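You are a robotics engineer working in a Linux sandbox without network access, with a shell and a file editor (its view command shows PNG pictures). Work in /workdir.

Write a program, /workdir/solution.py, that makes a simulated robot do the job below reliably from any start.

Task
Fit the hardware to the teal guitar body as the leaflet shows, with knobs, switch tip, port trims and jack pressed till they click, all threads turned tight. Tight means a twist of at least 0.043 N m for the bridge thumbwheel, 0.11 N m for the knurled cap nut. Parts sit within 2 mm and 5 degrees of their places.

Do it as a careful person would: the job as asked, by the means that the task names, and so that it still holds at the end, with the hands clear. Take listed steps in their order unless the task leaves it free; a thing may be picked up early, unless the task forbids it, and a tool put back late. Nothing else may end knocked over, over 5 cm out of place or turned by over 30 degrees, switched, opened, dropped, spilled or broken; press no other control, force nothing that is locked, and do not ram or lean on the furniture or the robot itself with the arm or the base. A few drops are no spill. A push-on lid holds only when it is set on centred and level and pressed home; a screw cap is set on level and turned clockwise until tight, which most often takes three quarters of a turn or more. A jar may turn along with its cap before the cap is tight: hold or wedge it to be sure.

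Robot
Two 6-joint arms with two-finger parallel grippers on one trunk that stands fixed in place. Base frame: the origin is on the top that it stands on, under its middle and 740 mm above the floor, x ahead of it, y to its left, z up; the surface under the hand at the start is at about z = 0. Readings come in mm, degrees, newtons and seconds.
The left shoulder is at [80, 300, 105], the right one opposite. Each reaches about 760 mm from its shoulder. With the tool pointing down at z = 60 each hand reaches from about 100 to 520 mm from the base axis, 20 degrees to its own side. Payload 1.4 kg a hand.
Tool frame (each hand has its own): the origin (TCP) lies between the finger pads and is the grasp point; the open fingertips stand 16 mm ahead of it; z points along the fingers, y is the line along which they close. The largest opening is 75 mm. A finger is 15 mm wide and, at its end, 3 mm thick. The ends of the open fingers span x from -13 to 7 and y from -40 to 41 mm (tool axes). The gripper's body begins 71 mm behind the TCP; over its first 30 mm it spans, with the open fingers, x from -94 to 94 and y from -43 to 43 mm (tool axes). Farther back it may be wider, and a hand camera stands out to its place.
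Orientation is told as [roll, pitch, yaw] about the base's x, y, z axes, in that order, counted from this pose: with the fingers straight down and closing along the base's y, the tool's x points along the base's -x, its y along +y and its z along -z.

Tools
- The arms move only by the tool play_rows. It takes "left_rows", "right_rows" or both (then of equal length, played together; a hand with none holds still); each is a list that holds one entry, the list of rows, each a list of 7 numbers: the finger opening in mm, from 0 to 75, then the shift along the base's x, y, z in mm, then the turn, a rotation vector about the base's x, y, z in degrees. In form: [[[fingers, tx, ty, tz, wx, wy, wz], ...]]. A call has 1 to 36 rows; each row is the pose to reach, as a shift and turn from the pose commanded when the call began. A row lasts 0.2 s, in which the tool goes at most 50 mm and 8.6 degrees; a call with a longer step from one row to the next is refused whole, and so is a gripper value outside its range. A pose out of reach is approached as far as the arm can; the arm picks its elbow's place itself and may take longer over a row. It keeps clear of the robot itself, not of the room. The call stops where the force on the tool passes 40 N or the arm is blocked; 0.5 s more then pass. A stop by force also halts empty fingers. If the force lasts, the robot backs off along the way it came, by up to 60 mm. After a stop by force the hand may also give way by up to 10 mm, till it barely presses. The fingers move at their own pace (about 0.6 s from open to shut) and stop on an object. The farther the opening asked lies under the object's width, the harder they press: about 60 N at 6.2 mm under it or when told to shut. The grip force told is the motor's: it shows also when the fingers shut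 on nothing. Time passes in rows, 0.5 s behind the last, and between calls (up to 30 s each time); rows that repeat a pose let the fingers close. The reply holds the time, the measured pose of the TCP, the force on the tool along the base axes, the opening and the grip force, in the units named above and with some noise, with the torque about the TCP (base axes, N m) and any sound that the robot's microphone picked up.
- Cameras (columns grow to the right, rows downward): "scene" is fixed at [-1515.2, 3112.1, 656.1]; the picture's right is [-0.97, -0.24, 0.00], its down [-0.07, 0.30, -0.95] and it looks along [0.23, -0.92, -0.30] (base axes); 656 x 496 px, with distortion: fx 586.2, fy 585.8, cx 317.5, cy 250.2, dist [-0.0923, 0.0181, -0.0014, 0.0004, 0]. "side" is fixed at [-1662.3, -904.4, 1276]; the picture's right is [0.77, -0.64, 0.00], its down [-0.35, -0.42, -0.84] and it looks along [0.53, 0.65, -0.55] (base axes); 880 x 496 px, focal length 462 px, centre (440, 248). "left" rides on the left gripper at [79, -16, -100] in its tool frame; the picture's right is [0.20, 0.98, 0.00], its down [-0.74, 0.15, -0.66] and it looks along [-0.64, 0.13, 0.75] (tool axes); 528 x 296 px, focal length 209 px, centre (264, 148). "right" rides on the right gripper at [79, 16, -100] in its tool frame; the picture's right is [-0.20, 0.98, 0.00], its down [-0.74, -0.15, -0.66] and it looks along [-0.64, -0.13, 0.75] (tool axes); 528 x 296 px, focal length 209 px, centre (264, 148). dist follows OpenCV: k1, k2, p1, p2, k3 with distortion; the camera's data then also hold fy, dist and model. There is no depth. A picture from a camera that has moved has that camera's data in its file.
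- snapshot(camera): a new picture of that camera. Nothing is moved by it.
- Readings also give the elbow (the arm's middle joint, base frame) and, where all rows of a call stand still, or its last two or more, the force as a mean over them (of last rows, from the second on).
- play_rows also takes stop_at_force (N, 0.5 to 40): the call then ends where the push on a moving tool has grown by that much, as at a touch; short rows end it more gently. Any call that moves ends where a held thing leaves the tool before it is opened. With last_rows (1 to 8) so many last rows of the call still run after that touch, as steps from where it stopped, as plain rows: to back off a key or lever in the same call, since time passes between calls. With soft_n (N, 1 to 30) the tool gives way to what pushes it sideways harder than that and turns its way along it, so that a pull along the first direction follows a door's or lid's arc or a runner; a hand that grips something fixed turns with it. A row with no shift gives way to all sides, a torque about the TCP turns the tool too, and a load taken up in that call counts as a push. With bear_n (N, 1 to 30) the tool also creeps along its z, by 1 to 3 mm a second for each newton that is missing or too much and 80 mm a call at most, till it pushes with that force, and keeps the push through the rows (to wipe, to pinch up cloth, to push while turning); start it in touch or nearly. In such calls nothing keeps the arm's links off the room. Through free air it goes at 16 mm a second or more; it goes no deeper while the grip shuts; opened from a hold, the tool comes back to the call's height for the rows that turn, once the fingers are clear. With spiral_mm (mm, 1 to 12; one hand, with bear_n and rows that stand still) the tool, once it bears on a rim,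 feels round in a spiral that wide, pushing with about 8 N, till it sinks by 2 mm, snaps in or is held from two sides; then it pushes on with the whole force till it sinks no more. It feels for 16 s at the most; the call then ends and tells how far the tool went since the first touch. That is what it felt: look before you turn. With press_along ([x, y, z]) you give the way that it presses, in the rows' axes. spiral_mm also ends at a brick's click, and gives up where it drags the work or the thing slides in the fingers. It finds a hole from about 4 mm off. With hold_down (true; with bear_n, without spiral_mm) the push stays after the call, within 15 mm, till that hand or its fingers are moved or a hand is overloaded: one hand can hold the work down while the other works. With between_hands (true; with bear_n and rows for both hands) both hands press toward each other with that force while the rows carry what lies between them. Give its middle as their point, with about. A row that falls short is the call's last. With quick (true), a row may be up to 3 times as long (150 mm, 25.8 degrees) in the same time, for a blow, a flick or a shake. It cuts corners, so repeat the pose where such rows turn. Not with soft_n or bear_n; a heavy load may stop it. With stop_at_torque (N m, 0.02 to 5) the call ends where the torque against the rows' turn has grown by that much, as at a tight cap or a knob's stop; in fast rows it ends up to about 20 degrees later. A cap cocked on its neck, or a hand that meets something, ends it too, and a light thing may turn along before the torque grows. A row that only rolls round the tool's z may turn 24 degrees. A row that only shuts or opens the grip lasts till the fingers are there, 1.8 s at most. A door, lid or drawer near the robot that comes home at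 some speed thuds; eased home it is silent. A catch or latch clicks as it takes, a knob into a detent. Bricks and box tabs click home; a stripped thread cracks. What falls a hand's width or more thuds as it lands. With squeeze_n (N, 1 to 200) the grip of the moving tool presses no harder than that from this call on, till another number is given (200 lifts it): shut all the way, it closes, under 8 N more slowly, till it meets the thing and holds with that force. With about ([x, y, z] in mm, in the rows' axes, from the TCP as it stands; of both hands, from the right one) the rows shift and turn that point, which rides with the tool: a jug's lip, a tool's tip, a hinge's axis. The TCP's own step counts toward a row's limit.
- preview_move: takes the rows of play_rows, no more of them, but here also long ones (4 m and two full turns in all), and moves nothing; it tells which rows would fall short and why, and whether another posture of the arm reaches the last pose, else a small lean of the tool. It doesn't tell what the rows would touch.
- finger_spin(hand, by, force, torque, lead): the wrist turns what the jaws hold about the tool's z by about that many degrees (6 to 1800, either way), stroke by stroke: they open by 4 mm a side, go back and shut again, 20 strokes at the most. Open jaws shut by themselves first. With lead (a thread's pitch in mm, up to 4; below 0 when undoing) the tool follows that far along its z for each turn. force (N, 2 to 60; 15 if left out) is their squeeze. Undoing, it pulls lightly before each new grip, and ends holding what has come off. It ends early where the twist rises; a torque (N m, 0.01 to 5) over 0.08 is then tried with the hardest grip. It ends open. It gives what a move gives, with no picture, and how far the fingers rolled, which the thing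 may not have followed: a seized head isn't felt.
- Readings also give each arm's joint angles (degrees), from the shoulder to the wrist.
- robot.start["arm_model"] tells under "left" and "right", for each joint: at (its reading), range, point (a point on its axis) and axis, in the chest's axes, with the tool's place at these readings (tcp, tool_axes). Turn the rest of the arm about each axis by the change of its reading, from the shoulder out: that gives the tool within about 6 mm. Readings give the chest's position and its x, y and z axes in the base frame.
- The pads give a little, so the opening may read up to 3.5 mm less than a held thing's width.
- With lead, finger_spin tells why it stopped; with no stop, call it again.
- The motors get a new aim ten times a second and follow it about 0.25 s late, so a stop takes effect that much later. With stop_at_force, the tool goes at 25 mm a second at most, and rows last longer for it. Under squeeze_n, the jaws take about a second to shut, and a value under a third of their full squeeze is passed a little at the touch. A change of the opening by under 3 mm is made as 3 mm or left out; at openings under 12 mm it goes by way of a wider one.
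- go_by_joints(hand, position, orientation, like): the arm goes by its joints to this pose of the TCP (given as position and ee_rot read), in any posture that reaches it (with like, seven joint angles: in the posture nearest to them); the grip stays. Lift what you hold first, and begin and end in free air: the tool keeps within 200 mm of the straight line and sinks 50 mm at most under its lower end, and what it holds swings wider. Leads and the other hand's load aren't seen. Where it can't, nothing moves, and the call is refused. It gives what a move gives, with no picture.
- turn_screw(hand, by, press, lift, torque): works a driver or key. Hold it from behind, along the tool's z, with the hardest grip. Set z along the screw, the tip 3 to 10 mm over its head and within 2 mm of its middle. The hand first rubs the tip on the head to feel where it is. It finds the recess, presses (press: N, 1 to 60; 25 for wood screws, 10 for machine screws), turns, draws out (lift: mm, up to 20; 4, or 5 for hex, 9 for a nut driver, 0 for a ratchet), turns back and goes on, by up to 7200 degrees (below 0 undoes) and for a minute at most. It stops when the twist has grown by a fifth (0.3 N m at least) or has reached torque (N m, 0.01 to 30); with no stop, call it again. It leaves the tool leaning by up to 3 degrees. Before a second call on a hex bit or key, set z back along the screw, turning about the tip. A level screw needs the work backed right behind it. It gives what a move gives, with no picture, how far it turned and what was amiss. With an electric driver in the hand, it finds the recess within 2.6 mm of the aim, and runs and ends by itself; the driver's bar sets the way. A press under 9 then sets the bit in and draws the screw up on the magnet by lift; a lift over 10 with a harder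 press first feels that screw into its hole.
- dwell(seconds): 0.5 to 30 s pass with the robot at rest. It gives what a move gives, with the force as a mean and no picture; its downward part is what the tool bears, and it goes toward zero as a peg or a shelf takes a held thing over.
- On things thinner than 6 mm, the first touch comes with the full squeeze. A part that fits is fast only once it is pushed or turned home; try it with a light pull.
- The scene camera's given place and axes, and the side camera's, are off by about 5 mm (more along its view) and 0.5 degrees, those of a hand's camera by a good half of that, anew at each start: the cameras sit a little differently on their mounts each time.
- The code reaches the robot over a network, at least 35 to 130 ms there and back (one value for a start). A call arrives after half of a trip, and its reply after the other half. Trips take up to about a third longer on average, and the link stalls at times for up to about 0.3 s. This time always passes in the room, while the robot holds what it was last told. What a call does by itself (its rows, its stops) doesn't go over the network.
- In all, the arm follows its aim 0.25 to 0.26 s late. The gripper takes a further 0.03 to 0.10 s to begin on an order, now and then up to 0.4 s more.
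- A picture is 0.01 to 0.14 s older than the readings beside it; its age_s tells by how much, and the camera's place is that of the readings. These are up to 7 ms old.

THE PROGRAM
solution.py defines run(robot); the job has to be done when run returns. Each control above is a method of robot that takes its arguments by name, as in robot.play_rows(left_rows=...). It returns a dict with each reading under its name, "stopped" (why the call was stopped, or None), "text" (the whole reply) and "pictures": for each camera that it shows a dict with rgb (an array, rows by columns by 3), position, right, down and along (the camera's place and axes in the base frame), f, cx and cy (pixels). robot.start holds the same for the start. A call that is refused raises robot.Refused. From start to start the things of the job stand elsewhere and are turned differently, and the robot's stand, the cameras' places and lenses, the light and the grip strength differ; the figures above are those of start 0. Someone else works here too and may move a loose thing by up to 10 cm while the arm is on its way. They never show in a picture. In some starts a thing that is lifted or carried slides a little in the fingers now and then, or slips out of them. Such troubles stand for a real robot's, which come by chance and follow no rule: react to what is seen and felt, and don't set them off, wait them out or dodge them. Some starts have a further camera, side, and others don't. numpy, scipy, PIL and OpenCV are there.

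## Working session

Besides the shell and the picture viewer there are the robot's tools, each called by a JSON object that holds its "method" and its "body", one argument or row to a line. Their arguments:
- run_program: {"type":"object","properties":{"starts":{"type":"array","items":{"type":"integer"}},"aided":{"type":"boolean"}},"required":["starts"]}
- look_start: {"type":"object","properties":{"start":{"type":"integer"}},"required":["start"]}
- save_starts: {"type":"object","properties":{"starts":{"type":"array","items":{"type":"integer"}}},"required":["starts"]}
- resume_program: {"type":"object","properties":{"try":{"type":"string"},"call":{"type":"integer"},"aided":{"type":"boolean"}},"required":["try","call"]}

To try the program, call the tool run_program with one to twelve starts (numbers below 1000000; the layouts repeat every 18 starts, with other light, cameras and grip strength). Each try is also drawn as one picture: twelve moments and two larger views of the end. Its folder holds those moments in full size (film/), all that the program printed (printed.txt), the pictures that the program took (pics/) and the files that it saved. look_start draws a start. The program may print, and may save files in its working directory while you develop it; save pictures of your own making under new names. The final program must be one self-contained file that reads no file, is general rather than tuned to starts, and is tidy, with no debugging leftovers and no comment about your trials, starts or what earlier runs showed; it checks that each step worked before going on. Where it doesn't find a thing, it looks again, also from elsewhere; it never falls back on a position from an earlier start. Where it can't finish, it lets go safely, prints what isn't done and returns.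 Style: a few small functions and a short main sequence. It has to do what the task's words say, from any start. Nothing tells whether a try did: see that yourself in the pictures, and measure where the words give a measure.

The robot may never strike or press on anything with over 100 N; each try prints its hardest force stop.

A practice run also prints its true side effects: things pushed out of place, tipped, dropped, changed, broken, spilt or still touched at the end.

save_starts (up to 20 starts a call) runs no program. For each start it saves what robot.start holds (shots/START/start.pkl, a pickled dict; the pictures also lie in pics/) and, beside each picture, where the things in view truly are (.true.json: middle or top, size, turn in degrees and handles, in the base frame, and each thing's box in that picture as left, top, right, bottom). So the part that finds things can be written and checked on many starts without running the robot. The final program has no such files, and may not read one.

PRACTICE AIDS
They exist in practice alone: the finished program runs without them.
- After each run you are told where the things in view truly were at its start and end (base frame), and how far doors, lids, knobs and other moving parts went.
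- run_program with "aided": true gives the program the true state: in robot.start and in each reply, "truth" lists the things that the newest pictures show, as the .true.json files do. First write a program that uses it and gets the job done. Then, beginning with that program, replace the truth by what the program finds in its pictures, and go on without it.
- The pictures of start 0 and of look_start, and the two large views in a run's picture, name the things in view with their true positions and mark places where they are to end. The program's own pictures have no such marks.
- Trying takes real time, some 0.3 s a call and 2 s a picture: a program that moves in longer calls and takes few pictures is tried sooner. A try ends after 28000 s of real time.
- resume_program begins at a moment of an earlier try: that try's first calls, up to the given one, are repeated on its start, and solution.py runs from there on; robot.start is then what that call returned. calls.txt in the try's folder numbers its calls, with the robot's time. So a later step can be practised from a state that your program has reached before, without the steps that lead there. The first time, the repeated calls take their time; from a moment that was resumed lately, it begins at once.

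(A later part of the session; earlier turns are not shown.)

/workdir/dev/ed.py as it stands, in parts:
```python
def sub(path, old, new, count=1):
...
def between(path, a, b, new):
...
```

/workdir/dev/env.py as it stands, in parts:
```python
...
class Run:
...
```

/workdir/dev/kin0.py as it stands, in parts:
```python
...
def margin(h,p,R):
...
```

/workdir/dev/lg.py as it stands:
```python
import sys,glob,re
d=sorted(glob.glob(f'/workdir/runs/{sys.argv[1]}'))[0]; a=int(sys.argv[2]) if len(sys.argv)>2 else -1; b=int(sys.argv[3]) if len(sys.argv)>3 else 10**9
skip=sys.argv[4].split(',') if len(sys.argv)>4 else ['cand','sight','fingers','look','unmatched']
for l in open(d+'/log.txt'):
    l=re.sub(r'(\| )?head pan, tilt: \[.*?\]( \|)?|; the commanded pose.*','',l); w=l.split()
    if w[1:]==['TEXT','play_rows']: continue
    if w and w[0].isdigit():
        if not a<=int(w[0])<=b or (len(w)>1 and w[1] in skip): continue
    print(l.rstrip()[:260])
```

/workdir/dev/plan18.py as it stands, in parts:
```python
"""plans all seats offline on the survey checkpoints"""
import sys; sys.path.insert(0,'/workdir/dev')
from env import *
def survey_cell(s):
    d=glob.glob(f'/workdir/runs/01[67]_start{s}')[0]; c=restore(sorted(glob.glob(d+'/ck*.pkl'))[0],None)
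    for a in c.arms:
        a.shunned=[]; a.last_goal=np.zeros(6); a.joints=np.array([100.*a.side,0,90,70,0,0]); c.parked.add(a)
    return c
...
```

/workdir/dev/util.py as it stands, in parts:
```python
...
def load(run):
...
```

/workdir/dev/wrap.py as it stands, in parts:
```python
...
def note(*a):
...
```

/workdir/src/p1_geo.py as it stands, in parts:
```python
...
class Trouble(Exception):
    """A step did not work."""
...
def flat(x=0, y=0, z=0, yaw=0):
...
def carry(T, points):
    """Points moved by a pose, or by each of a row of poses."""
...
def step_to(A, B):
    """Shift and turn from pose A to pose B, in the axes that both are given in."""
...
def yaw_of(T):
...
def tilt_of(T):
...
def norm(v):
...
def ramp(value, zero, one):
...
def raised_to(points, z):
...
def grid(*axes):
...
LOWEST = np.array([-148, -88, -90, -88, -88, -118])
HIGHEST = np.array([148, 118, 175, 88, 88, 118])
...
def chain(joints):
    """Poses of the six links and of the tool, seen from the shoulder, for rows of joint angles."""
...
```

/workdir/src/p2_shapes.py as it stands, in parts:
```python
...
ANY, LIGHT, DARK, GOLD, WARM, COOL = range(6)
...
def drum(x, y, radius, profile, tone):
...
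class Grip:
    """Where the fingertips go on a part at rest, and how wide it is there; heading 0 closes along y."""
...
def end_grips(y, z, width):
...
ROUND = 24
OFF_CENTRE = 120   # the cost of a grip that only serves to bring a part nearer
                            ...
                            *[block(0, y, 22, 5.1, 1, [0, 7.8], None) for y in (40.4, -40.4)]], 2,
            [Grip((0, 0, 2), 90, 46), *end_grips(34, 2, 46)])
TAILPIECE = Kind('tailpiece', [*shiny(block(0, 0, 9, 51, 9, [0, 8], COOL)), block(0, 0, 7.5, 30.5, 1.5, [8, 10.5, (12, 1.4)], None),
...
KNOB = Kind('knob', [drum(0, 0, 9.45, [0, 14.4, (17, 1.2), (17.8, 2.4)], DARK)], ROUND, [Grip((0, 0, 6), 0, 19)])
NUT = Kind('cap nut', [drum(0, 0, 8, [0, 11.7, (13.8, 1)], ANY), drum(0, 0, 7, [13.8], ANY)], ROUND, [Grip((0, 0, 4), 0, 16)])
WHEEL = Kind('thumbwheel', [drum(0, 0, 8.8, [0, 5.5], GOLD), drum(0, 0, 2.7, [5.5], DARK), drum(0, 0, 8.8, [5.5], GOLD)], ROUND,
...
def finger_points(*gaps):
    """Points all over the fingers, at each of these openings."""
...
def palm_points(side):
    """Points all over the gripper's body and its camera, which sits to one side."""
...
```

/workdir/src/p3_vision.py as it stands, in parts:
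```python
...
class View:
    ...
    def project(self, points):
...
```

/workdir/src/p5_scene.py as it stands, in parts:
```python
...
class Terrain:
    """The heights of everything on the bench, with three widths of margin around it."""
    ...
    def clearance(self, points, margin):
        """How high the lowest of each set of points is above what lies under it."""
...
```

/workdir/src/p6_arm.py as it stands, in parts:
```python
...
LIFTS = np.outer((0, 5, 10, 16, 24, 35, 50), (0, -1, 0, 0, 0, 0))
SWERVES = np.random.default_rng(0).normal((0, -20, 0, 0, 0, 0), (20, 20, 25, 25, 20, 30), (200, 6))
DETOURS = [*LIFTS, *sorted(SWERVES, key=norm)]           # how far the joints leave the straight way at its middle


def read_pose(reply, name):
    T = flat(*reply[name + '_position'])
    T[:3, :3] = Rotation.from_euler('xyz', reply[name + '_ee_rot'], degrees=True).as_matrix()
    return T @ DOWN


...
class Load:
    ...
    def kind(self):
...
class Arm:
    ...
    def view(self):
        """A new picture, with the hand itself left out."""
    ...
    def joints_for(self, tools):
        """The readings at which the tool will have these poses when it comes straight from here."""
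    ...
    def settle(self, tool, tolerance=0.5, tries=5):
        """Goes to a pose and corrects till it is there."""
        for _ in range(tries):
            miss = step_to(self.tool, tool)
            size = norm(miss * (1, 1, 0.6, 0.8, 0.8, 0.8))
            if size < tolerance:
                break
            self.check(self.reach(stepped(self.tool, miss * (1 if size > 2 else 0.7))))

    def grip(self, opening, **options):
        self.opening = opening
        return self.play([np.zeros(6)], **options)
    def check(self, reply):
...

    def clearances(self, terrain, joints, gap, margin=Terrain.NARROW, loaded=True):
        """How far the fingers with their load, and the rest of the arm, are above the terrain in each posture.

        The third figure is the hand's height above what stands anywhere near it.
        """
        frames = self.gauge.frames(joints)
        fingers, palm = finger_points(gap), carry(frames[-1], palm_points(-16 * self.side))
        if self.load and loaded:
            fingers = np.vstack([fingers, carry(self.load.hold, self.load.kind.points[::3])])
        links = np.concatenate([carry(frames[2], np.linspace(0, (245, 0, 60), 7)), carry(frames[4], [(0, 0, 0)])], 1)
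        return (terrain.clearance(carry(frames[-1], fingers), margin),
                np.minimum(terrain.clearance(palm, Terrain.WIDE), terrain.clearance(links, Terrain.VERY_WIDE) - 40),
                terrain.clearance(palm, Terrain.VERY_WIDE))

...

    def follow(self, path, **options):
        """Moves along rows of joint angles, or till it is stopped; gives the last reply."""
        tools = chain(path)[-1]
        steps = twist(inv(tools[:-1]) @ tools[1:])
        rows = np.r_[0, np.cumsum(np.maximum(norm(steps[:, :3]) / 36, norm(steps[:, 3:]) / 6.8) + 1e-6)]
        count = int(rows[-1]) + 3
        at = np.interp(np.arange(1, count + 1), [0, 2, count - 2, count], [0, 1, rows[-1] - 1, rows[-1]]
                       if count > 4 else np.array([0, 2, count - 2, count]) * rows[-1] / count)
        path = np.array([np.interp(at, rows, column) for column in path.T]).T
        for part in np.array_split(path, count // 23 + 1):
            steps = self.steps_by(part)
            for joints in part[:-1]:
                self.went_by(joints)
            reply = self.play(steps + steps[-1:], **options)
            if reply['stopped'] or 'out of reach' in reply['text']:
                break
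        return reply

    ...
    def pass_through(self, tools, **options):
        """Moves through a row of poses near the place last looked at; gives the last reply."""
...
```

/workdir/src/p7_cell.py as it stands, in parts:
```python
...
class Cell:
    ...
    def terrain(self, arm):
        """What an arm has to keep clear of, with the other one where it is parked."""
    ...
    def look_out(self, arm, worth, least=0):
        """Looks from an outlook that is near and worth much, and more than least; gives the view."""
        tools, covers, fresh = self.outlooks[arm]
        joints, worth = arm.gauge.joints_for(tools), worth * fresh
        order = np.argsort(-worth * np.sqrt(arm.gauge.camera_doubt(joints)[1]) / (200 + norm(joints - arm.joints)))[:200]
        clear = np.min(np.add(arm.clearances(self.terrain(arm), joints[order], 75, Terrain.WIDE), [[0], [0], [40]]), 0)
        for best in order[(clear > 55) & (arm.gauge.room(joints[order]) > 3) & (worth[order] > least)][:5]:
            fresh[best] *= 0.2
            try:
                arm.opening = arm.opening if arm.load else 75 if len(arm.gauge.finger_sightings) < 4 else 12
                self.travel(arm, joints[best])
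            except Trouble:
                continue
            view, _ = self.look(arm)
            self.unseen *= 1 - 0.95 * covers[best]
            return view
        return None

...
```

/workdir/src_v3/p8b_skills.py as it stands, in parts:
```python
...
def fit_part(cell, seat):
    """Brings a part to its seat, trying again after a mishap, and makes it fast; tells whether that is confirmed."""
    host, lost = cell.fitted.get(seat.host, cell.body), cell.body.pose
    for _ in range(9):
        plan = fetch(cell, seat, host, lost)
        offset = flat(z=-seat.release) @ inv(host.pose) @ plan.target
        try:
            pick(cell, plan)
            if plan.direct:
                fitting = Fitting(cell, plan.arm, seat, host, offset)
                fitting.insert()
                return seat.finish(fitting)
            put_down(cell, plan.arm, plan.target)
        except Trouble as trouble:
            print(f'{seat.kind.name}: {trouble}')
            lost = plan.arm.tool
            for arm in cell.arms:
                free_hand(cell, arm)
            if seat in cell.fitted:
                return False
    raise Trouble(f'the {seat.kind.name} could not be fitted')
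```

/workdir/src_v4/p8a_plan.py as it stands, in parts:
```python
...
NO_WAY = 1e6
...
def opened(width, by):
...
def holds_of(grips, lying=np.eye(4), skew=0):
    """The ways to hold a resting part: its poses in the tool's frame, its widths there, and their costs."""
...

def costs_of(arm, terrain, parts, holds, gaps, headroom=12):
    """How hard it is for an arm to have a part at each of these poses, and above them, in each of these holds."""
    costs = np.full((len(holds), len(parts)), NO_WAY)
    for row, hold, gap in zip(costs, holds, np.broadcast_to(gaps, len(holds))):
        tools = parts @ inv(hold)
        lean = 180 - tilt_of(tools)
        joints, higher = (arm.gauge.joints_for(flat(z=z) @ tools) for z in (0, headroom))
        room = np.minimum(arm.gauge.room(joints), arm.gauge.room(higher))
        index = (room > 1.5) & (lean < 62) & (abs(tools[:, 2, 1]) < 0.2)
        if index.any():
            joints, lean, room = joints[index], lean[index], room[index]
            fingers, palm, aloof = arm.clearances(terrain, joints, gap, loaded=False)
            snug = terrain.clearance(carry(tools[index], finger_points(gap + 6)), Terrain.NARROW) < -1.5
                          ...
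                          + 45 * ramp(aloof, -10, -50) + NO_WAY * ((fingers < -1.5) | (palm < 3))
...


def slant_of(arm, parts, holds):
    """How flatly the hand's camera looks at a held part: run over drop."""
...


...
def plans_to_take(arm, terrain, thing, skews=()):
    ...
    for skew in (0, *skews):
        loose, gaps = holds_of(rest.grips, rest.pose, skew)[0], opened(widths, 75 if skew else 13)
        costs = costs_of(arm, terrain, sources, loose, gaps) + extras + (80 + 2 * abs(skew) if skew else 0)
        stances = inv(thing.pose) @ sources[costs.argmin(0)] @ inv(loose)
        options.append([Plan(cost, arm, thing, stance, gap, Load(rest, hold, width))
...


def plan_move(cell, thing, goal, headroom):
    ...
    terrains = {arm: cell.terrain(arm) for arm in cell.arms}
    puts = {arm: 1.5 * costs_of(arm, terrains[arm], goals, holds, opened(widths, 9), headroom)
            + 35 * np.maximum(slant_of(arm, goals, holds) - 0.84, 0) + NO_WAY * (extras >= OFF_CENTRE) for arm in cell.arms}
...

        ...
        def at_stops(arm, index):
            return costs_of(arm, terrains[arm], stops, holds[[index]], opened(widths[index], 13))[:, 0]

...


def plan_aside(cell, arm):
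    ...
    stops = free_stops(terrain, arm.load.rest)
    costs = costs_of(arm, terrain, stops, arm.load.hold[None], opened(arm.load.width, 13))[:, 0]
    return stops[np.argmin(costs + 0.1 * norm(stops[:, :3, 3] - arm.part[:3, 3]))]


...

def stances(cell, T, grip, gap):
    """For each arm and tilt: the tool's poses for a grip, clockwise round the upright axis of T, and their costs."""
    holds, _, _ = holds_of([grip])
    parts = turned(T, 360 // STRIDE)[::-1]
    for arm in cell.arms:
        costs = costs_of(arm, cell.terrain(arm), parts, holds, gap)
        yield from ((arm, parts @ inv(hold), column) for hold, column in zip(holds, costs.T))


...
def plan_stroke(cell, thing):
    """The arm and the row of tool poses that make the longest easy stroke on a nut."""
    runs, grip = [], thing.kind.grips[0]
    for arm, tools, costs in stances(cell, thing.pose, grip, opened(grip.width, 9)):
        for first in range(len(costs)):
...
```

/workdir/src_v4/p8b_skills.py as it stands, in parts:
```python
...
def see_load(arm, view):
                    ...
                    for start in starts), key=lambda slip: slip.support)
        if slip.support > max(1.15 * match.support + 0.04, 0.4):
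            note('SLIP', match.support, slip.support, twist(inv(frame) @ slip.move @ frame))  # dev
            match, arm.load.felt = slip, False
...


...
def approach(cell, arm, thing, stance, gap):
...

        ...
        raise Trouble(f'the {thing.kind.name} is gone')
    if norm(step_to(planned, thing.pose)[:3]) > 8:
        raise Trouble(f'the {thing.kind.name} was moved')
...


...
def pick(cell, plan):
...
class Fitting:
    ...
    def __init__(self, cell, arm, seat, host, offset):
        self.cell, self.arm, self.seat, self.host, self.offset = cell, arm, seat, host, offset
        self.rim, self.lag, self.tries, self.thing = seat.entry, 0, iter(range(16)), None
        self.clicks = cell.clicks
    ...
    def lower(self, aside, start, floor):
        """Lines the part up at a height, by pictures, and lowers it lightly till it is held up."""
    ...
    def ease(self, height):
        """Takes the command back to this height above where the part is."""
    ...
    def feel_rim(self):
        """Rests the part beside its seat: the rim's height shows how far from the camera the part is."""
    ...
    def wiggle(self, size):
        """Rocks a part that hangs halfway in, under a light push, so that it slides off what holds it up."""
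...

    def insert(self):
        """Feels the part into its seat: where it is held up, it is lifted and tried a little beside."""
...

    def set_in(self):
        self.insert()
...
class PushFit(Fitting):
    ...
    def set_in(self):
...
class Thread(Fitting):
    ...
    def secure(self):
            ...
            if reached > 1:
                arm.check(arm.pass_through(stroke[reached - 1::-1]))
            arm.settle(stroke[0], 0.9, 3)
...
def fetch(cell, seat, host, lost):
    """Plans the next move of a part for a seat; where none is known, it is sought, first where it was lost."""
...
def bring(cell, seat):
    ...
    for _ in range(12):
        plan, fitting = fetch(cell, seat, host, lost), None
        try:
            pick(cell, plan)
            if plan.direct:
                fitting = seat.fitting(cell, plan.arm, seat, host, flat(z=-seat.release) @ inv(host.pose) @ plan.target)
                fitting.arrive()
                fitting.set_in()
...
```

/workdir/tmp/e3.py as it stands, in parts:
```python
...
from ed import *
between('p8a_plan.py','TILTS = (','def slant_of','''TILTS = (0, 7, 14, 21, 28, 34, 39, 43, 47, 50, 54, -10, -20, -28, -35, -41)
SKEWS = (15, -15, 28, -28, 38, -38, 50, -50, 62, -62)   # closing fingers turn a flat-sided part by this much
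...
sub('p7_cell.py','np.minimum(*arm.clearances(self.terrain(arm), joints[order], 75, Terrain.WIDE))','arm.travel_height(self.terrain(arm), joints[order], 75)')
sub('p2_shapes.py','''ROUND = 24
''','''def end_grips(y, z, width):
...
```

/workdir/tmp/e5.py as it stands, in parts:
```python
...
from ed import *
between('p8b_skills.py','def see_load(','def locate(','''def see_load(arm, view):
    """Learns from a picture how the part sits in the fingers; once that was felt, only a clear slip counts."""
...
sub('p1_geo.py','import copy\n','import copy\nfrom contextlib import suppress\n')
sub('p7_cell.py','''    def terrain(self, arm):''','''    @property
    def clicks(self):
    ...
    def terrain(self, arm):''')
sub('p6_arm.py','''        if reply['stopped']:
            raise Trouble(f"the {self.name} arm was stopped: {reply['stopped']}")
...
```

```bash
cd /workdir; cat > /tmp/e4.py <<'E'
import sys; sys.path.insert(0,'/workdir/dev')
from ed import *
# ---- the robot's own parts
sub('p6_arm.py','''def read_pose(''','''# The robot's left half, as its controller keeps off it: boxes with a round margin.
TRUNK = [((61, 208, 15), (61, 392, 15), 49), ((60, 300, 0), (60, 300, 129), 60),
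         ((0, 0, 0), (0, 0, 900), 31), ((0, 0, 6), (0, 0, 6), 57)]


def off_trunk(points):
    """How far each set of points is from the robot's trunk."""
    points = np.where([0, 1, 0], abs(points), points)
    return np.min([norm(points - points.clip(least, most)).min(-1) - margin for least, most, margin in TRUNK], 0)


def read_pose(''')
sub('p6_arm.py','''# the robot's''','''# the robot's''') if False else None
between('p6_arm.py','    def clearances(','    def follow(','''    def clearances(self, terrain, joints, gaps, margin=Terrain.NARROW, loaded=True):
        """For each posture: how high the fingers with their load, and the rest of the arm, are above the terrain,
        and how far the hand is from the trunk."""
        frames, read = self.gauge.frames(joints), self.gauge.shoulder @ chain(joints)[-1]
        fingers, palm = finger_points(*np.ravel(gaps)), palm_points(-16 * self.side)
        aloof = np.minimum(off_trunk(carry(read, fingers[::3])), off_trunk(carry(read, palm)) - 15)
        if self.load and loaded:
            fingers = np.vstack([fingers, carry(self.load.hold, self.load.kind.points[::3])])
        links = np.concatenate([carry(frames[2], np.linspace(0, (245, 0, 60), 7)), carry(frames[4], [(0, 0, 0)])], 1)
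        return (terrain.clearance(carry(frames[-1], fingers), margin),
                np.minimum(terrain.clearance(carry(frames[-1], palm), Terrain.WIDE),
                           terrain.clearance(links, Terrain.VERY_WIDE) - 40), aloof)

    def ways_to(self, goal):
        """Rows of joint angles that lead to a goal, each with the size of its detour; the straighter ones first."""
        ends, offsets = np.array([self.joints, goal]), self.gauge.state[0]
        least = np.minimum(np.maximum(BENT, LOWEST - offsets) + 3, ends.min(0))
        most = np.maximum(np.minimum(HIGHEST, HIGHEST - offsets) - 3, ends.max(0))
        for detour in DETOURS:
            share = ALONG ** 2 * (3 - 2 * ALONG) if detour.any() else ALONG
            arch = np.minimum(1.2 * np.sin(np.pi * ALONG), 1)
            path = np.clip(self.joints + np.outer(share, goal - self.joints) + np.outer(arch, detour), least, most)
            if chain(path * (0, 1, 1, 1, 1, 1))[4][8:-8, 0, 3].min() > 40:
                yield path, norm(detour)

    def path_to(self, terrain, goal, margin=25):
        """A way by the joints that keeps clear of everything, with no more of a detour than it needs."""
        best, lowest = None, np.inf
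        for path, detour in self.ways_to(goal):
            clear = np.min(self.clearances(terrain, path, max(self.gap, self.opening), Terrain.WIDE), 0)
            needed = np.minimum(margin, np.minimum(clear[0] + 150 * ALONG, clear[-1] + 150 * (1 - ALONG)) - 4)
            lack = np.maximum(needed - clear, 0).sum()
            if clear.min() > min(clear[0] - 4, clear[-1] - 4, 8) and lack + 0.3 * detour < lowest:
                best, lowest = path, lack + 0.3 * detour
            if lack == 0:
                break
        if best is None:
            self.shunned.append(goal)
            raise Trouble('no free way was found')
        return best

''')
sub('p6_arm.py','''DETOURS = [*LIFTS, *sorted(SWERVES, key=norm)]           # how far the joints leave the straight way at its middle
''','''DETOURS = [*LIFTS, *sorted(SWERVES, key=norm)]           # how far the joints leave the straight way at its middle
ALONG = np.linspace(0, 1, 80)
BENT = np.maximum(LOWEST, (-180, -180, 27, -180, -180, -180))   # the lower limits, with the elbow never straight
''')
sub('p6_arm.py','''        """Goes to a pose and corrects till it is there."""
        for _ in range(tries):
            miss = step_to(self.tool, tool)
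            size = norm(miss * (1, 1, 0.6, 0.8, 0.8, 0.8))
            if size < tolerance:
                break
''','''        """Goes to a pose and corrects till it is there."""
        size = np.inf
        for _ in range(tries):
            miss = step_to(self.tool, tool)
            before, size = size, norm(miss * (1, 1, 0.6, 0.8, 0.8, 0.8))
            if size < tolerance:
                break
            if size > max(4, 0.75 * before):
                raise Trouble(f'the {self.name} hand is held up')
''')
sub('p7_cell.py','''        clear = np.min(np.add(arm.clearances(self.terrain(arm), joints[order], 75, Terrain.WIDE), [[0], [0], [40]]), 0)
''','''        clear = np.min(arm.clearances(self.terrain(arm), joints[order], 75, Terrain.WIDE), 0)
''')
# ---- planning
between('p8a_plan.py','def costs_of(','def slant_of(','''def costs_of(arm, terrain, parts, holds, widths, opens, headroom=12):
    """How hard it is for an arm to have a part at each of these poses, and above them, in each of these holds.

    opens lists by how much the fingers are opened there.
    """
    costs = np.full((len(holds), len(parts)), NO_WAY)
    for row, hold, width in zip(costs, holds, widths):
        tools, gaps = parts @ inv(hold), opened(width, np.array(opens))
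        lean = 180 - tilt_of(tools)
        joints, higher = (arm.gauge.joints_for(flat(z=z) @ tools) for z in (0, headroom))
        room = np.minimum(arm.gauge.room(joints), arm.gauge.room(higher))
        index = (room > 1.5) & (lean < 62) & (abs(tools[:, 2, 1]) < 0.2)
        if index.any():
            joints, lean, room = joints[index], lean[index], room[index]
            fingers, palm, aloof = arm.clearances(terrain, joints, gaps, loaded=False)
            snug = terrain.clearance(carry(tools[index], finger_points(gaps[-1] + 6)), Terrain.NARROW) < -1.5
            row[index] = (0.3 * lean + 0.02 * lean ** 2 + 70 * ramp(room, 18, 0) ** 2 + 30 * snug + 40 * ramp(palm, 25, 0)
                          + 180 * ramp(aloof, 20, -8) ** 2 + NO_WAY * ((fingers < -1.5) | (palm < 3) | (aloof < -8))
                          + sum(80 * np.exp(-(norm(joints - goal) / 20) ** 2) for goal in arm.shunned))
    return costs.T


''')
sub('p8a_plan.py','''        loose, gaps = holds_of(rest.grips, rest.pose, skew)[0], opened(widths, 75 if skew else 13)
        costs = costs_of(arm, terrain, sources, loose, gaps) + extras + (80 + 2 * abs(skew) if skew else 0)
''','''        loose, by = holds_of(rest.grips, rest.pose, skew)[0], 75 if skew else 13
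        slewing = 80 + 2 * abs(skew) + 2 * widths * abs(np.tan(np.radians(skew))) if skew else 0
        costs, gaps = costs_of(arm, terrain, sources, loose, widths, [by]) + extras + slewing, opened(widths, by)
''')
sub('p8a_plan.py','goals, holds, opened(widths, 9), headroom)','goals, holds, widths, (0, 9), headroom)')
sub('p8a_plan.py','holds[[index]], opened(widths[index], 13))','holds[[index]], widths[[index]], (0, 13))')
sub('p8a_plan.py','arm.load.hold[None], opened(arm.load.width, 13))','[arm.load.hold], [arm.load.width], (0, 13))')
sub('p8a_plan.py','''def stances(cell, T, grip, gap):''','''def stances(cell, T, grip, by):''')
sub('p8a_plan.py','''    holds, _, _ = holds_of([grip])''','''    holds, widths, _ = holds_of([grip])''')
sub('p8a_plan.py','parts, holds, gap)','parts, holds, widths, [by])')
sub('p8a_plan.py','''    runs, grip = [], thing.kind.grips[0]
    for arm, tools, costs in stances(cell, thing.pose, grip, opened(grip.width, 9)):''','''    runs = []
    for arm, tools, costs in stances(cell, thing.pose, thing.kind.grips[0], 9):''')
sub('p2_shapes.py','''drum(0, 0, 7, [13.8], ANY)], ROUND, [Grip((0, 0, 4), 0, 16)])''','''drum(0, 0, 7, [13.8], ANY)], ROUND, [Grip((0, 0, 6), 0, 16)])''')
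sub('p2_shapes.py','''[Grip((0, 0, 2), 90, 46), *end_grips(34, 2, 46)])''','''[Grip((0, 0, 2), 90, 46), *end_grips(34, 2, 46),
             *[Grip((x, 40.4, 3), heading, 10, OFF_CENTRE) for x, heading in ((0, 0), (0, 180), (11, 0), (-11, 180))]])''')
# ---- skills
sub('p8b_skills.py','''        if slip.support > max(1.15 * match.support + 0.04, 0.4):
''','''        shown = norm(np.subtract(*[view.project(carry(found.move @ arm.part, arm.load.kind.points)) for found in (slip, match)]))
        if slip.support > max(1.15 * match.support + 0.04, 0.4) and shown.mean() > 1.2:
''')
sub('p8b_skills.py','thing.pose)[:3]) > 8:','thing.pose)[:3]) > 14:')
between('p8b_skills.py','    def insert(self):','    def set_in(self):','''    def next_aim(self, misses):
        """Where the seat most likely is after the aims and tool poses that missed it, less how the hand strays."""
        spots = raised_to(grid(*[np.linspace(-3, 3, 25)] * 2), 0)
        chances, stray = (1 + norm(spots / (0.6, 0.9, 1)) ** 2) ** -2.5, np.zeros(2)
        spots = carry(flat(yaw=yaw_of(self.arm.camera)), spots)[:, :2]
        for aim, tool in misses:
            landed = step_to(self.goal, self.goal @ tool @ self.arm.load.hold)[:2]
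            chances *= 1 - 0.8 * np.exp(-(norm(spots - landed) / 0.7) ** 2)
            stray += (landed - aim).clip(-2, 2) / (len(misses) + 1)
        return spots[cv2.GaussianBlur(chances.reshape(25, 25), (0, 0), 1.6).argmax()] - stray

    def insert(self):
        """Feels the part into its seat: where it is held up, it is lifted and tried a little beside."""
        arm, seat, misses = self.arm, self.seat, []
        for count in self.tries:
            if count:
                self.ease(self.rim + 3 - self.height)
            if count % 6 == 0 or not arm.load.felt:
                misses *= arm.load.felt
                self.feel_rim()
            aim = self.next_aim(misses)
            self.lower(aim, self.rim + 3, seat.release - 3)
            misses.append((aim, inv(self.goal) @ arm.tool))
            note('TRY', seat.kind.name, count, aim, step_to(self.goal, arm.part), self.rim, arm.force)  # dev
            for size in (3, 5):
                if seat.inside <= self.to_go < seat.entry - 3 and not self.clicked:
                    self.wiggle(size)
            if self.to_go < seat.inside or self.clicked:
                return
        raise Trouble(f'the {seat.kind.name} did not go in')

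''')
sub('p8b_skills.py','iter(range(16))','iter(range(18))')
sub('p8b_skills.py','''                arm.check(arm.pass_through(stroke[reached - 1::-1]))''','''                arm.check(arm.pass_through(flat(z=3) @ stroke[reached - 1::-1]))''')
sub('p8b_skills.py','''        plan, fitting = fetch(cell, seat, host, lost), None
        try:
            pick(cell, plan)
            if plan.direct:
                fitting = seat.fitting(cell, plan.arm, seat, host, flat(z=-seat.release) @ inv(host.pose) @ plan.target)
''','''        plan = fetch(cell, seat, host, lost)
        fitting = seat.fitting(cell, plan.arm, seat, host, flat(z=-seat.release) @ inv(host.pose) @ plan.target)
        try:
            pick(cell, plan)
            if plan.direct:
''')
E
python3 /tmp/e4.py; sed -i 's/if False else None//' /tmp/e4.py; grep -n "clearances(\|costs_of(" src/*.py | cut -c1-200; sed -i "s#runs/01\[67\]_start{s}#runs/01[678]_start{s}#" dev/plan18.py; (python3 dev/plan18.py 0 1 2 3 4 5 6 7 8 29 > /tmp/a.txt 2>&1 & python3 dev/plan18.py 9 10 11 12 13 14 15 16 17 > /tmp/b.txt 2>&1; wait); cat /tmp/a.txt /tmp/b.txt | cut -c1-330
```

```text
src/p6_arm.py:207:    def clearances(self, terrain, joints, gaps, margin=Terrain.NARROW, loaded=True):
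src/p6_arm.py:236:            clear = np.min(self.clearances(terrain, path, max(self.gap, self.opening), Terrain.WIDE), 0)
src/p7_cell.py:78:        clear = np.min(arm.clearances(self.terrain(arm), joints[order], 75, Terrain.WIDE), 0)
src/p8a_plan.py:25:def costs_of(arm, terrain, parts, holds, widths, opens, headroom=12):
src/p8a_plan.py:39:            fingers, palm, aloof = arm.clearances(terrain, joints, gaps, loaded=False)
src/p8a_plan.py:87:        costs, gaps = costs_of(arm, terrain, sources, loose, widths, [by]) + extras + slewing, opened(widths, by)
src/p8a_plan.py:99:    puts = {arm: 1.5 * costs_of(arm, terrains[arm], goals, holds, widths, (0, 9), headroom)
src/p8a_plan.py:108:            return costs_of(arm, terrains[arm], stops, holds[[index]], widths[[index]], (0, 13))[:, 0]
src/p8a_plan.py:125:    costs = costs_of(arm, terrain, stops, [arm.load.hold], [arm.load.width], (0, 13))[:, 0]
src/p8a_plan.py:137:        costs = costs_of(arm, cell.terrain(arm), parts, holds, widths, [by])
src/p8b_skills.py:71:    if thing.rest and min(arm.clearances(cell.terrain(arm), arm.gauge.joints_for(thing.pose @ stance), gap - 4)[:2]) < -2.5:
src/p8b_skills.py:126:            if arm not in cell.parked and min(arm.clearances(cell.terrain(arm), arm.joints, arm.gap)[:2]) < 25:
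src/p8b_skills.py:349:        fingers, palm, _ = arm.clearances(self.cell.terrain(arm), joints, arm.load.width + 9, loaded=False)
Still running in the background as job /tmp/bash_jobs.1000/44239916a378 (pid 9051).
```

```bash
cat /tmp/a.txt /tmp/b.txt | cut -c1-330; top -bn1 | head -12
```

```text
0 by -89 knob:NOWAY[ 55. 173.] jack:r241/0>l176/43 LT:l104/28 st:l85/28 st:l151/39>r7/0 (72s)
1 by -88 ring:r110/20>r0/0 jack:r208/47 st:l69/28 st:l66/0>r6/0 (82s)
2 by 13 ring:r123/28>r11/7 nut:r62/0>l2/0 whl:r64/21 jack:r199/41 (95s)
3 by -289 ring:r208/39>r2/0 tail:l74/7>r8/7 tip:r82/20 knob:l60/0>r0/0 jack:r130/39 LT:l143/34>r13/7 (109s)
4 by 209 slv:l98/10 ring:r60/0>l0/0 ring:r109/28>l1/0 nut:r60/0>l0/0 nut:l96/28 pnl:l90/28 tip:r95/28 jack:r176/0>l116/39 LT:l130/34 (140s)
9 by 108 ring:r105/28 nut:r60/0>l0/0 nut:r60/0>l0/0 whl:r60/0>l0/0 whl:r99/20 jack:r180/0>l120/39 LT:l67/10 st:l136/34 (86s)
10 by -284 ring:r300/39>r5/0 brg:r67/21 tip:r69/20 knob:l62/0>r2/0 knob:l71/0>r2/0 jack:r203/7>r136/39 LT:r97/28 st:l70/0>r10/7 (120s)
11 by -288 ring:r410/39s>r0/0 pnl:r109/34 tip:r78/28 knob:l72/10>r0/0 jack:r128/39 st:l92/10>r2/0 (95s)
12 by -290 slv:r133/34 brg:r203/10>r0/0 pnl:l60/0>r0/0 tip:r88/28 knob:r101/28 jack:r126/39 (88s)
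13 by -285 ring:r244/43>r0/0 tail:l61/0>r1/0 nut:r81/28 nut:r87/28 whl:r63/20 whl:r66/20 tip:r94/28 jack:r127/39 LT:l79/10>r3/0 st:l60/0>r0/0 (99s)
14 by 105 blk:r103/28 ring:l74/21 nut:r60/0>l0/0 nut:r60/0>l0/0 whl:r60/0>l0/0 whl:r92/28 knob:NOWAY[144. 284.] jack:r211/10>l134/43 (92s)
top - 08:20:57 up  6:58,  0 users,  load average: 2.01, 2.09, 1.93
Tasks: 85 total, 3 running, 82 sleep, 0 d-sleep, 0 stopped, 0 zombie
%Cpu(s):100.0 us,  0.0 sy,  0.0 ni,  0.0 id,  0.0 wa,  0.0 hi,  0.0 si,  0.0 st 
MiB Mem :   3984.7 total,   3089.3 free,    562.1 used,    589.6 buff/cache     
MiB Swap:      0.0 total,      0.0 free,      0.0 used.   3422.7 avail Mem 

  PID USER      PR  NI    VIRT    RES    SHR S  %CPU  %MEM     TIME+ COMMAND
 9060 agent     20   0  497920 112976  47316 R  97.0   2.8   9:41.16 python3.13
 9061 agent     20   0  539932 154348  47252 R  97.0   3.8   9:39.72 python3.13
  440 root      20   0   19960  13828   5088 S   4.9   0.3   1:52.14 python3.13
    1 root      10 -10   68216  14792   9928 S   0.0   0.4   1:59.22 process_a+
    2 root      20   0       0      0      0 S   0.0   0.0   0:00.00 kthreadd
```

```bash
cd /workdir; for r in 016_start0 018_start18 017_start14 018_start32; do echo $r; grep -h "PLAN knob\|PRINT" runs/$r/log.txt | cut -c1-150 | head -14; done; python3 - <<'E'
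import json,glob
for s in (0,18,36):
    fs=glob.glob(f'/workdir/shots/{s}/pics/*.true.json'); seen=set()
    for f in fs:
        d=json.load(open(f)); d=d if isinstance(d,list) else d.get('things',d)
        for t in d:
            if 'knob' in t['name']: seen.add(tuple(t.get('centre',[])))
    print(s,seen)
E
```

```text
016_start0
529 PRINT tailpiece: the tailpiece did not go in
1173 PLAN knob left 0.00 True 0.00 0.00 [409.4 299.0]
1220 PLAN knob left 0.00 True 0.00 0.01 [234.5 298.2]
1220 PRINT knob: no free way was found
1221 PLAN knob left 0.00 True 0.00 0.01 [234.5 298.2]
1228 PRINT knob: no free way was found
1239 PLAN knob left 0.00 True 0.00 0.01 [240.3 288.9]
1296 PLAN knob left 25.2 True 10.00 10.0 [55.0 173.1]
1296 PRINT knob: no free way was found
1297 PLAN knob left 25.2 True 10.00 10.0 [55.0 173.1]
1310 PRINT knob: the fingers did not close well on the knob
1311 PLAN knob left 39.4 True 14.0 14.0 [563.2 183.0]
1460 PRINT FAILED no knob was found
018_start18
263 PRINT tailpiece: the left arm was stopped: stopped in row 5 (left hand): the held thing left the tool; the commanded pose is now the measured one
883 PLAN knob left 2.44 True 0.00 0.00 [408.7 297.9] 32
930 PLAN knob left 7.70 True 7.00 7.00 [233.7 297.5] 32
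974 PLAN knob left 53.4 True 21.0 21.0 [561.7 182.4] 32
1022 PLAN knob left 97.4 True 10.0 9.99 [54.3 173.3] 32
1025 PRINT knob: the left arm fell short
1025 PLAN knob left 70.8 True 14.0 14.0 [54.4 173.3] 32
1028 PRINT knob: the left arm fell short
1028 PLAN knob left 105.5 True 14.0 14.0 [54.5 173.1] 32
1030 PRINT knob: something is in the way of the knob
1031 PLAN knob left 107.8 True 7.00 7.00 [54.6 173.2] 32
1034 PRINT knob: the left arm fell short
1034 PLAN knob left 140.7 False 28.0 28.0 [54.5 173.0] 32
1037 PRINT knob: the left arm fell short
017_start14
018_start32
89 PRINT black pickup: the left arm fell short
95 PRINT black pickup: the left arm fell short
199 PRINT silver pickup: something is in the way of the silver pickup
872 PRINT bridge: the bridge was moved
1062 PLAN knob left 0.07 True 0.00 0.00 [392.6 541.9] 32
1117 PLAN knob left 0.02 True 0.00 0.01 [457.5 446.9] 32
1159 PLAN knob left 0.74 True 0.00 0.01 [518.2 342.5] 32
1364 PRINT knob: the knob did not go in
1375 PLAN knob left 0.01 True 0.00 0.01 [96.0 145.0] 32
1422 PLAN knob left 80.0 True 20.0 20.0 [146.5 283.6] 32
1864 PRINT small port trim: the small port trim did not go in
0 {(402.0, 300.0, 9.0)}
18 set()
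36 set()
```

```bash
cd /workdir; cat > dev/t43.py <<'E'
import sys; sys.path.insert(0,'/workdir/dev')
from env import *
for a in sys.argv[2:]:
    R=Run(a); seen=[]
    for i,(n,k,r) in enumerate(R.log):
        for t in r.get('truth') or []:
            if sys.argv[1] in t['name'] and 'centre' in t and t['centre'][2]<20 and all(norm(np.subtract(t['centre'],s))>3 for s in seen): seen.append(t['centre']); print(a,i,t['centre'],t.get('tilt'))
E
python3 dev/t43.py knob 016_start0 018_start18 017_start14 018_start32; cat /tmp/a.txt /tmp/b.txt | cut -c1-330 | grep -v "^\([0-4]\|9\|1[0-4]\) "; python3 dev/lg.py 018_start18 1021 1040 cand,sight,fingers,unmatched | cut -c1-330
```

```text
016_start0 0 [402.0, 300.0, 9.0] 0
016_start0 3 [556.0, 186.0, 9.0] 0
016_start0 5 [228.0, 298.0, 9.0] 0
016_start0 18 [50.0, 173.0, 9.0] 0
016_start0 1233 [234.0, 289.0, 14.0] 0
016_start0 1234 [233.0, 289.0, 11.0] 0
016_start0 1319 [557.0, 186.0, 12.0] 0
018_start18 0 [402.0, 300.0, 9.0] 0
018_start18 3 [556.0, 186.0, 9.0] 0
018_start18 5 [228.0, 298.0, 9.0] 0
018_start18 15 [50.0, 173.0, 9.0] 0
017_start14 0 [464.0, 454.0, 9.0] 0
017_start14 0 [399.0, 547.0, 9.0] 0
017_start14 0 [526.0, 351.0, 9.0] 0
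017_start14 13 [156.0, 288.0, 9.0] 0
018_start32 0 [464.0, 454.0, 9.0] 0
018_start32 0 [399.0, 547.0, 9.0] 0
018_start32 0 [526.0, 351.0, 9.0] 0
018_start32 7 [156.0, 288.0, 9.0] 0
018_start32 1368 [105.0, 151.0, 16.0] 0
018_start32 1369 [105.0, 150.0, 12.0] 0
1022 focus 0.69 1386 [-0.02 0.12 -0.16 0.07 -0.14 0.02]
1022 INSPECT knob 0.94 66 0.90 [-0.11 -0.45 0.52 -2.23 0.70 -0.01]
1022 locate knob 0.93 66 [-0.22 -0.62 -0.00 -0.00 0.00 0.00]
1022 CHECKPOINT knob real 2304 cpu 81
1022 PLAN knob left 97.4 True 10.0 9.99 [54.3 173.3] 32
1024 look left [-78.4 -14.0 129.4 76.3 -5.13 19.7] [0.93 0.13] 1
1025 TEXT play_rows left hand out of reach, approached as far as the arm can: row 2 (row 2: the arm would meet the robot's body; short by 12.0 mm and 1.0 degrees)
1025 PRINT knob: the left arm fell short
1025 PLAN knob left 70.8 True 14.0 14.0 [54.4 173.3] 32
1027 look left [-88.5 -37.6 139.2 68.6 5.29 31.7] [1.03 0.15] 1
1028 TEXT play_rows left hand out of reach, approached as far as the arm can: row 1 (row 1: the arm would meet the robot's body; short by 8.0 mm and 0.0 degrees)
1028 PRINT knob: the left arm fell short
1028 PLAN knob left 105.5 True 14.0 14.0 [54.5 173.1] 32
1030 look left [-87.7 -37.8 139.3 68.5 5.02 29.8] [1.02 0.15] 1
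1030 PRINT knob: something is in the way of the knob
1031 PLAN knob left 107.8 True 7.00 7.00 [54.6 173.2] 32
1033 look left [-84.6 -30.6 136.3 70.2 1.72 26.9] [1.00 0.14] 1
1034 TEXT play_rows left hand out of reach, approached as far as the arm can: row 1 (row 1: the arm would meet the robot's body; short by 6.0 mm and 0.0 degrees)
1034 PRINT knob: the left arm fell short
1034 PLAN knob left 140.7 False 28.0 28.0 [54.5 173.0] 32
1036 look left [-73.7 3.61 123.0 82.9 -9.42 14.0] [0.86 0.14] 1
1037 TEXT play_rows left hand out of reach, approached as far as the arm can: row 2 (row 2: the arm would meet the robot's body; short by 11.0 mm and 0.0 degrees)
1037 PRINT knob: the left arm fell short
1037 PLAN knob left 142.1 True 7.00 7.00 [54.4 172.8] 32
1039 look left [-84.7 -30.7 136.7 69.8 1.38 27.1] [0.99 0.14] 1
1040 TEXT play_rows left hand out of reach, approached as far as the arm can: row 1 (row 1: the arm would meet the robot's body; short by 7.0 mm and 0.0 degrees)
1040 PRINT knob: the left arm fell short
1040 PLAN knob right 171.3 False 39.0 39.0 [54.5 173.0] 32
```

```bash
cd /workdir; cat /tmp/a.txt /tmp/b.txt | cut -c1-330 | grep -v "^\([0-4]\|9\|1[0-4]\) "; cat > dev/t44.py <<'E'
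import sys; sys.path.insert(0,'/workdir/dev')
from env import *
for dd in sorted(glob.glob('/workdir/runs/01[68]_start*')):
    R=Run(os.path.basename(dd)); free=[];hit=[]
    for i,(n,k,r) in enumerate(R.log):
        if n!='play_rows': continue
        h='left' if 'left_rows' in k else 'right'; T=read_pose(r,h)[None]
        f=off_trunk(carry(T,finger_points(round(r[h+'_finger_gap']))))[0]; p=off_trunk(carry(T,palm_points(-16 if h=='left' else 16)))[0]-15
        (hit if "robot's body" in r['text'] else free).append((round(min(f,p)),'f' if f<p else 'p',i))
    print(os.path.basename(dd),'free',sorted(free)[:3],'hit',sorted(hit)[:9])
E
python3 dev/t44.py | sed "s/['(),]//g" | cut -c1-200
```

```text
5 by 212 blk:r352/43s>l0/0 slv:r105/20>l0/0 ring:l101/28 tail:l197/39>l0/0 nut:r60/0>l0/0 nut:r60/0>l0/0 whl:r60/0>l0/0 whl:l84/20 tip:r105/28 jack:r207/41 (107s)
016_start0 free [-13 p 1226 -13 p 1227 -11 p 1234] hit [-2 f 1300 -1 f 1302 -1 f 1303 -1 f 1304 -1 f 1305 -1 f 1306 -1 f 1307 -1 f 1308 -1 f 1309]
016_start1 free [-6 p 1342 -4 p 1343 -3 p 1345] hit []
016_start13 free [2 p 1384 2 p 1385 3 p 1386] hit []
016_start17 free [-9 p 1063 -9 p 1065 -9 p 1066] hit []
016_start2 free [-13 p 1216 -13 p 1217 -13 p 1218] hit []
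016_start3 free [-4 p 314 -4 p 316 -4 p 319] hit []
016_start4 free [-3 p 1305 -2 p 1267 -2 p 1268] hit []
016_start5 free [-12 p 590 -12 p 591 -11 p 589] hit []
016_start6 free [-7 p 786 -6 p 774 -6 p 776] hit [-5 p 788 -5 p 789 -5 p 790 -4 p 777 -4 p 778 -4 p 779 -4 p 816 -4 p 817 -4 p 818]
016_start7 free [-14 p 1064 -7 p 1234 -7 p 1235] hit []
016_start8 free [-1 p 1010 1 p 1012 1 p 1013] hit []
016_start9 free [-20 p 1479 -20 p 1481 -20 p 1482] hit []
018_start18 free [-15 p 1029 -11 p 1026 -8 p 1032] hit [-12 p 1028 -10 p 1034 -9 p 1040 -2 f 1070 -1 f 1025 -1 f 1046 -1 f 1058 0 f 1037 0 f 1052]
018_start19 free [-2 p 1235 -1 p 1230 -1 p 1233] hit []
018_start23 free [15 p 309 16 p 308 16 p 310] hit []
018_start24 free [-7 p 797 -7 p 1541 -7 p 1555] hit []
018_start25 free [7 p 176 8 p 175 8 p 177] hit []
018_start28 free [-10 p 231 3 p 1187 3 p 1190] hit []
018_start29 free [-5 p 1100 -4 p 1099 -4 p 1102] hit []
018_start30 free [-10 f 800 -9 f 801 -8 f 798] hit []
018_start31 free [-22 p 246 -21 p 245 -21 p 247] hit []
018_start32 free [-19 p 1426 -19 p 1429 -19 p 1430] hit [-6 f 95 -5 f 89]
018_start33 free [-9 p 1251 -9 p 1252 -7 p 1250] hit []
018_start34 free [-11 p 287 -11 p 288 -11 p 289] hit []
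```

```bash
cd /workdir; pkill -f plan18; python3 - <<'E'
import sys; sys.path.insert(0,'/workdir/dev')
from ed import *
sub('p6_arm.py','off_trunk(carry(read, palm)) - 15)','off_trunk(carry(read, palm)) + 3)')
sub('p8a_plan.py','180 * ramp(aloof, 20, -8) ** 2','150 * ramp(aloof, 28, -2) ** 2')
sub('p8a_plan.py','(aloof < -8)','(aloof < -2)')
E
python3 -m cProfile -o /tmp/p.out dev/plan18.py 14; python3 -c "
import pstats; pstats.Stats('/tmp/p.out').sort_stats('cumtime').print_stats(28)" | cut -c1-150 | tail -32
```

```text
14 by 105 blk:r100/0>l2/0 ring:l74/21 nut:r60/0>l0/0 nut:r60/0>l0/0 whl:r60/0>l0/0 whl:r92/28 knob:l227/28 jack:r193/10>l116/39 (123s)
max MB 151

   ncalls  tottime  percall  cumtime  percall filename:lineno(function)
    399/1    0.005    0.000  123.543  123.543 {built-in method builtins.exec}
        1    0.001    0.001  123.543  123.543 dev/plan18.py:1(<module>)
       20    0.001    0.000  123.088    6.154 dev/plan18.py:10(virtual)
       25    0.006    0.000  123.085    4.923 /workdir/src/p8b_skills.py:382(fetch)
       37    0.017    0.000  123.074    3.326 /workdir/src/p8a_plan.py:94(plan_move)
      770    0.574    0.001  117.513    0.153 /workdir/src/p8a_plan.py:25(costs_of)
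      574    0.016    0.000   64.549    0.112 /workdir/src/p8a_plan.py:106(at_stops)
    42477    0.236    0.000   58.384    0.001 /workdir/src/p4_gauge.py:49(bends)
    42477    1.482    0.000   57.272    0.001 /workdir/src/p4_gauge.py:17(bend_causes)
    27546    0.198    0.000   55.047    0.002 /workdir/src/p8a_plan.py:34(<genexpr>)
    18364    0.296    0.000   54.607    0.003 /workdir/src/p4_gauge.py:55(joints_for)
    42477    7.449    0.000   54.144    0.001 /workdir/src/p4_gauge.py:5(gravity_torques)
     5675    0.445    0.000   53.338    0.009 /workdir/src/p6_arm.py:207(clearances)
      102    0.016    0.000   32.569    0.319 /workdir/src/p8a_plan.py:79(plans_to_take)
    53901   10.431    0.000   27.697    0.001 /workdir/src/p1_geo.py:102(chain)
    11350    1.608    0.000   20.566    0.002 /workdir/src/p6_arm.py:19(off_trunk)
    22714   15.649    0.001   20.182    0.001 /workdir/src/p5_scene.py:34(clearance)
   786262   13.012    0.000   13.012    0.000 {method 'reduce' of 'numpy.ufunc' objects}
   146889    0.077    0.000   11.566    0.000 {method 'clip' of 'numpy.ndarray' objects}
    45851    0.067    0.000   10.793    0.000 /workdir/src/p1_geo.py:73(norm)
     5749    0.136    0.000    9.885    0.002 /workdir/src/p4_gauge.py:52(frames)
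    44267    6.575    0.000    6.615    0.000 /workdir/src/p1_geo.py:49(carry)
       74    0.001    0.000    4.328    0.058 /workdir/src/p7_cell.py:46(terrain)
```

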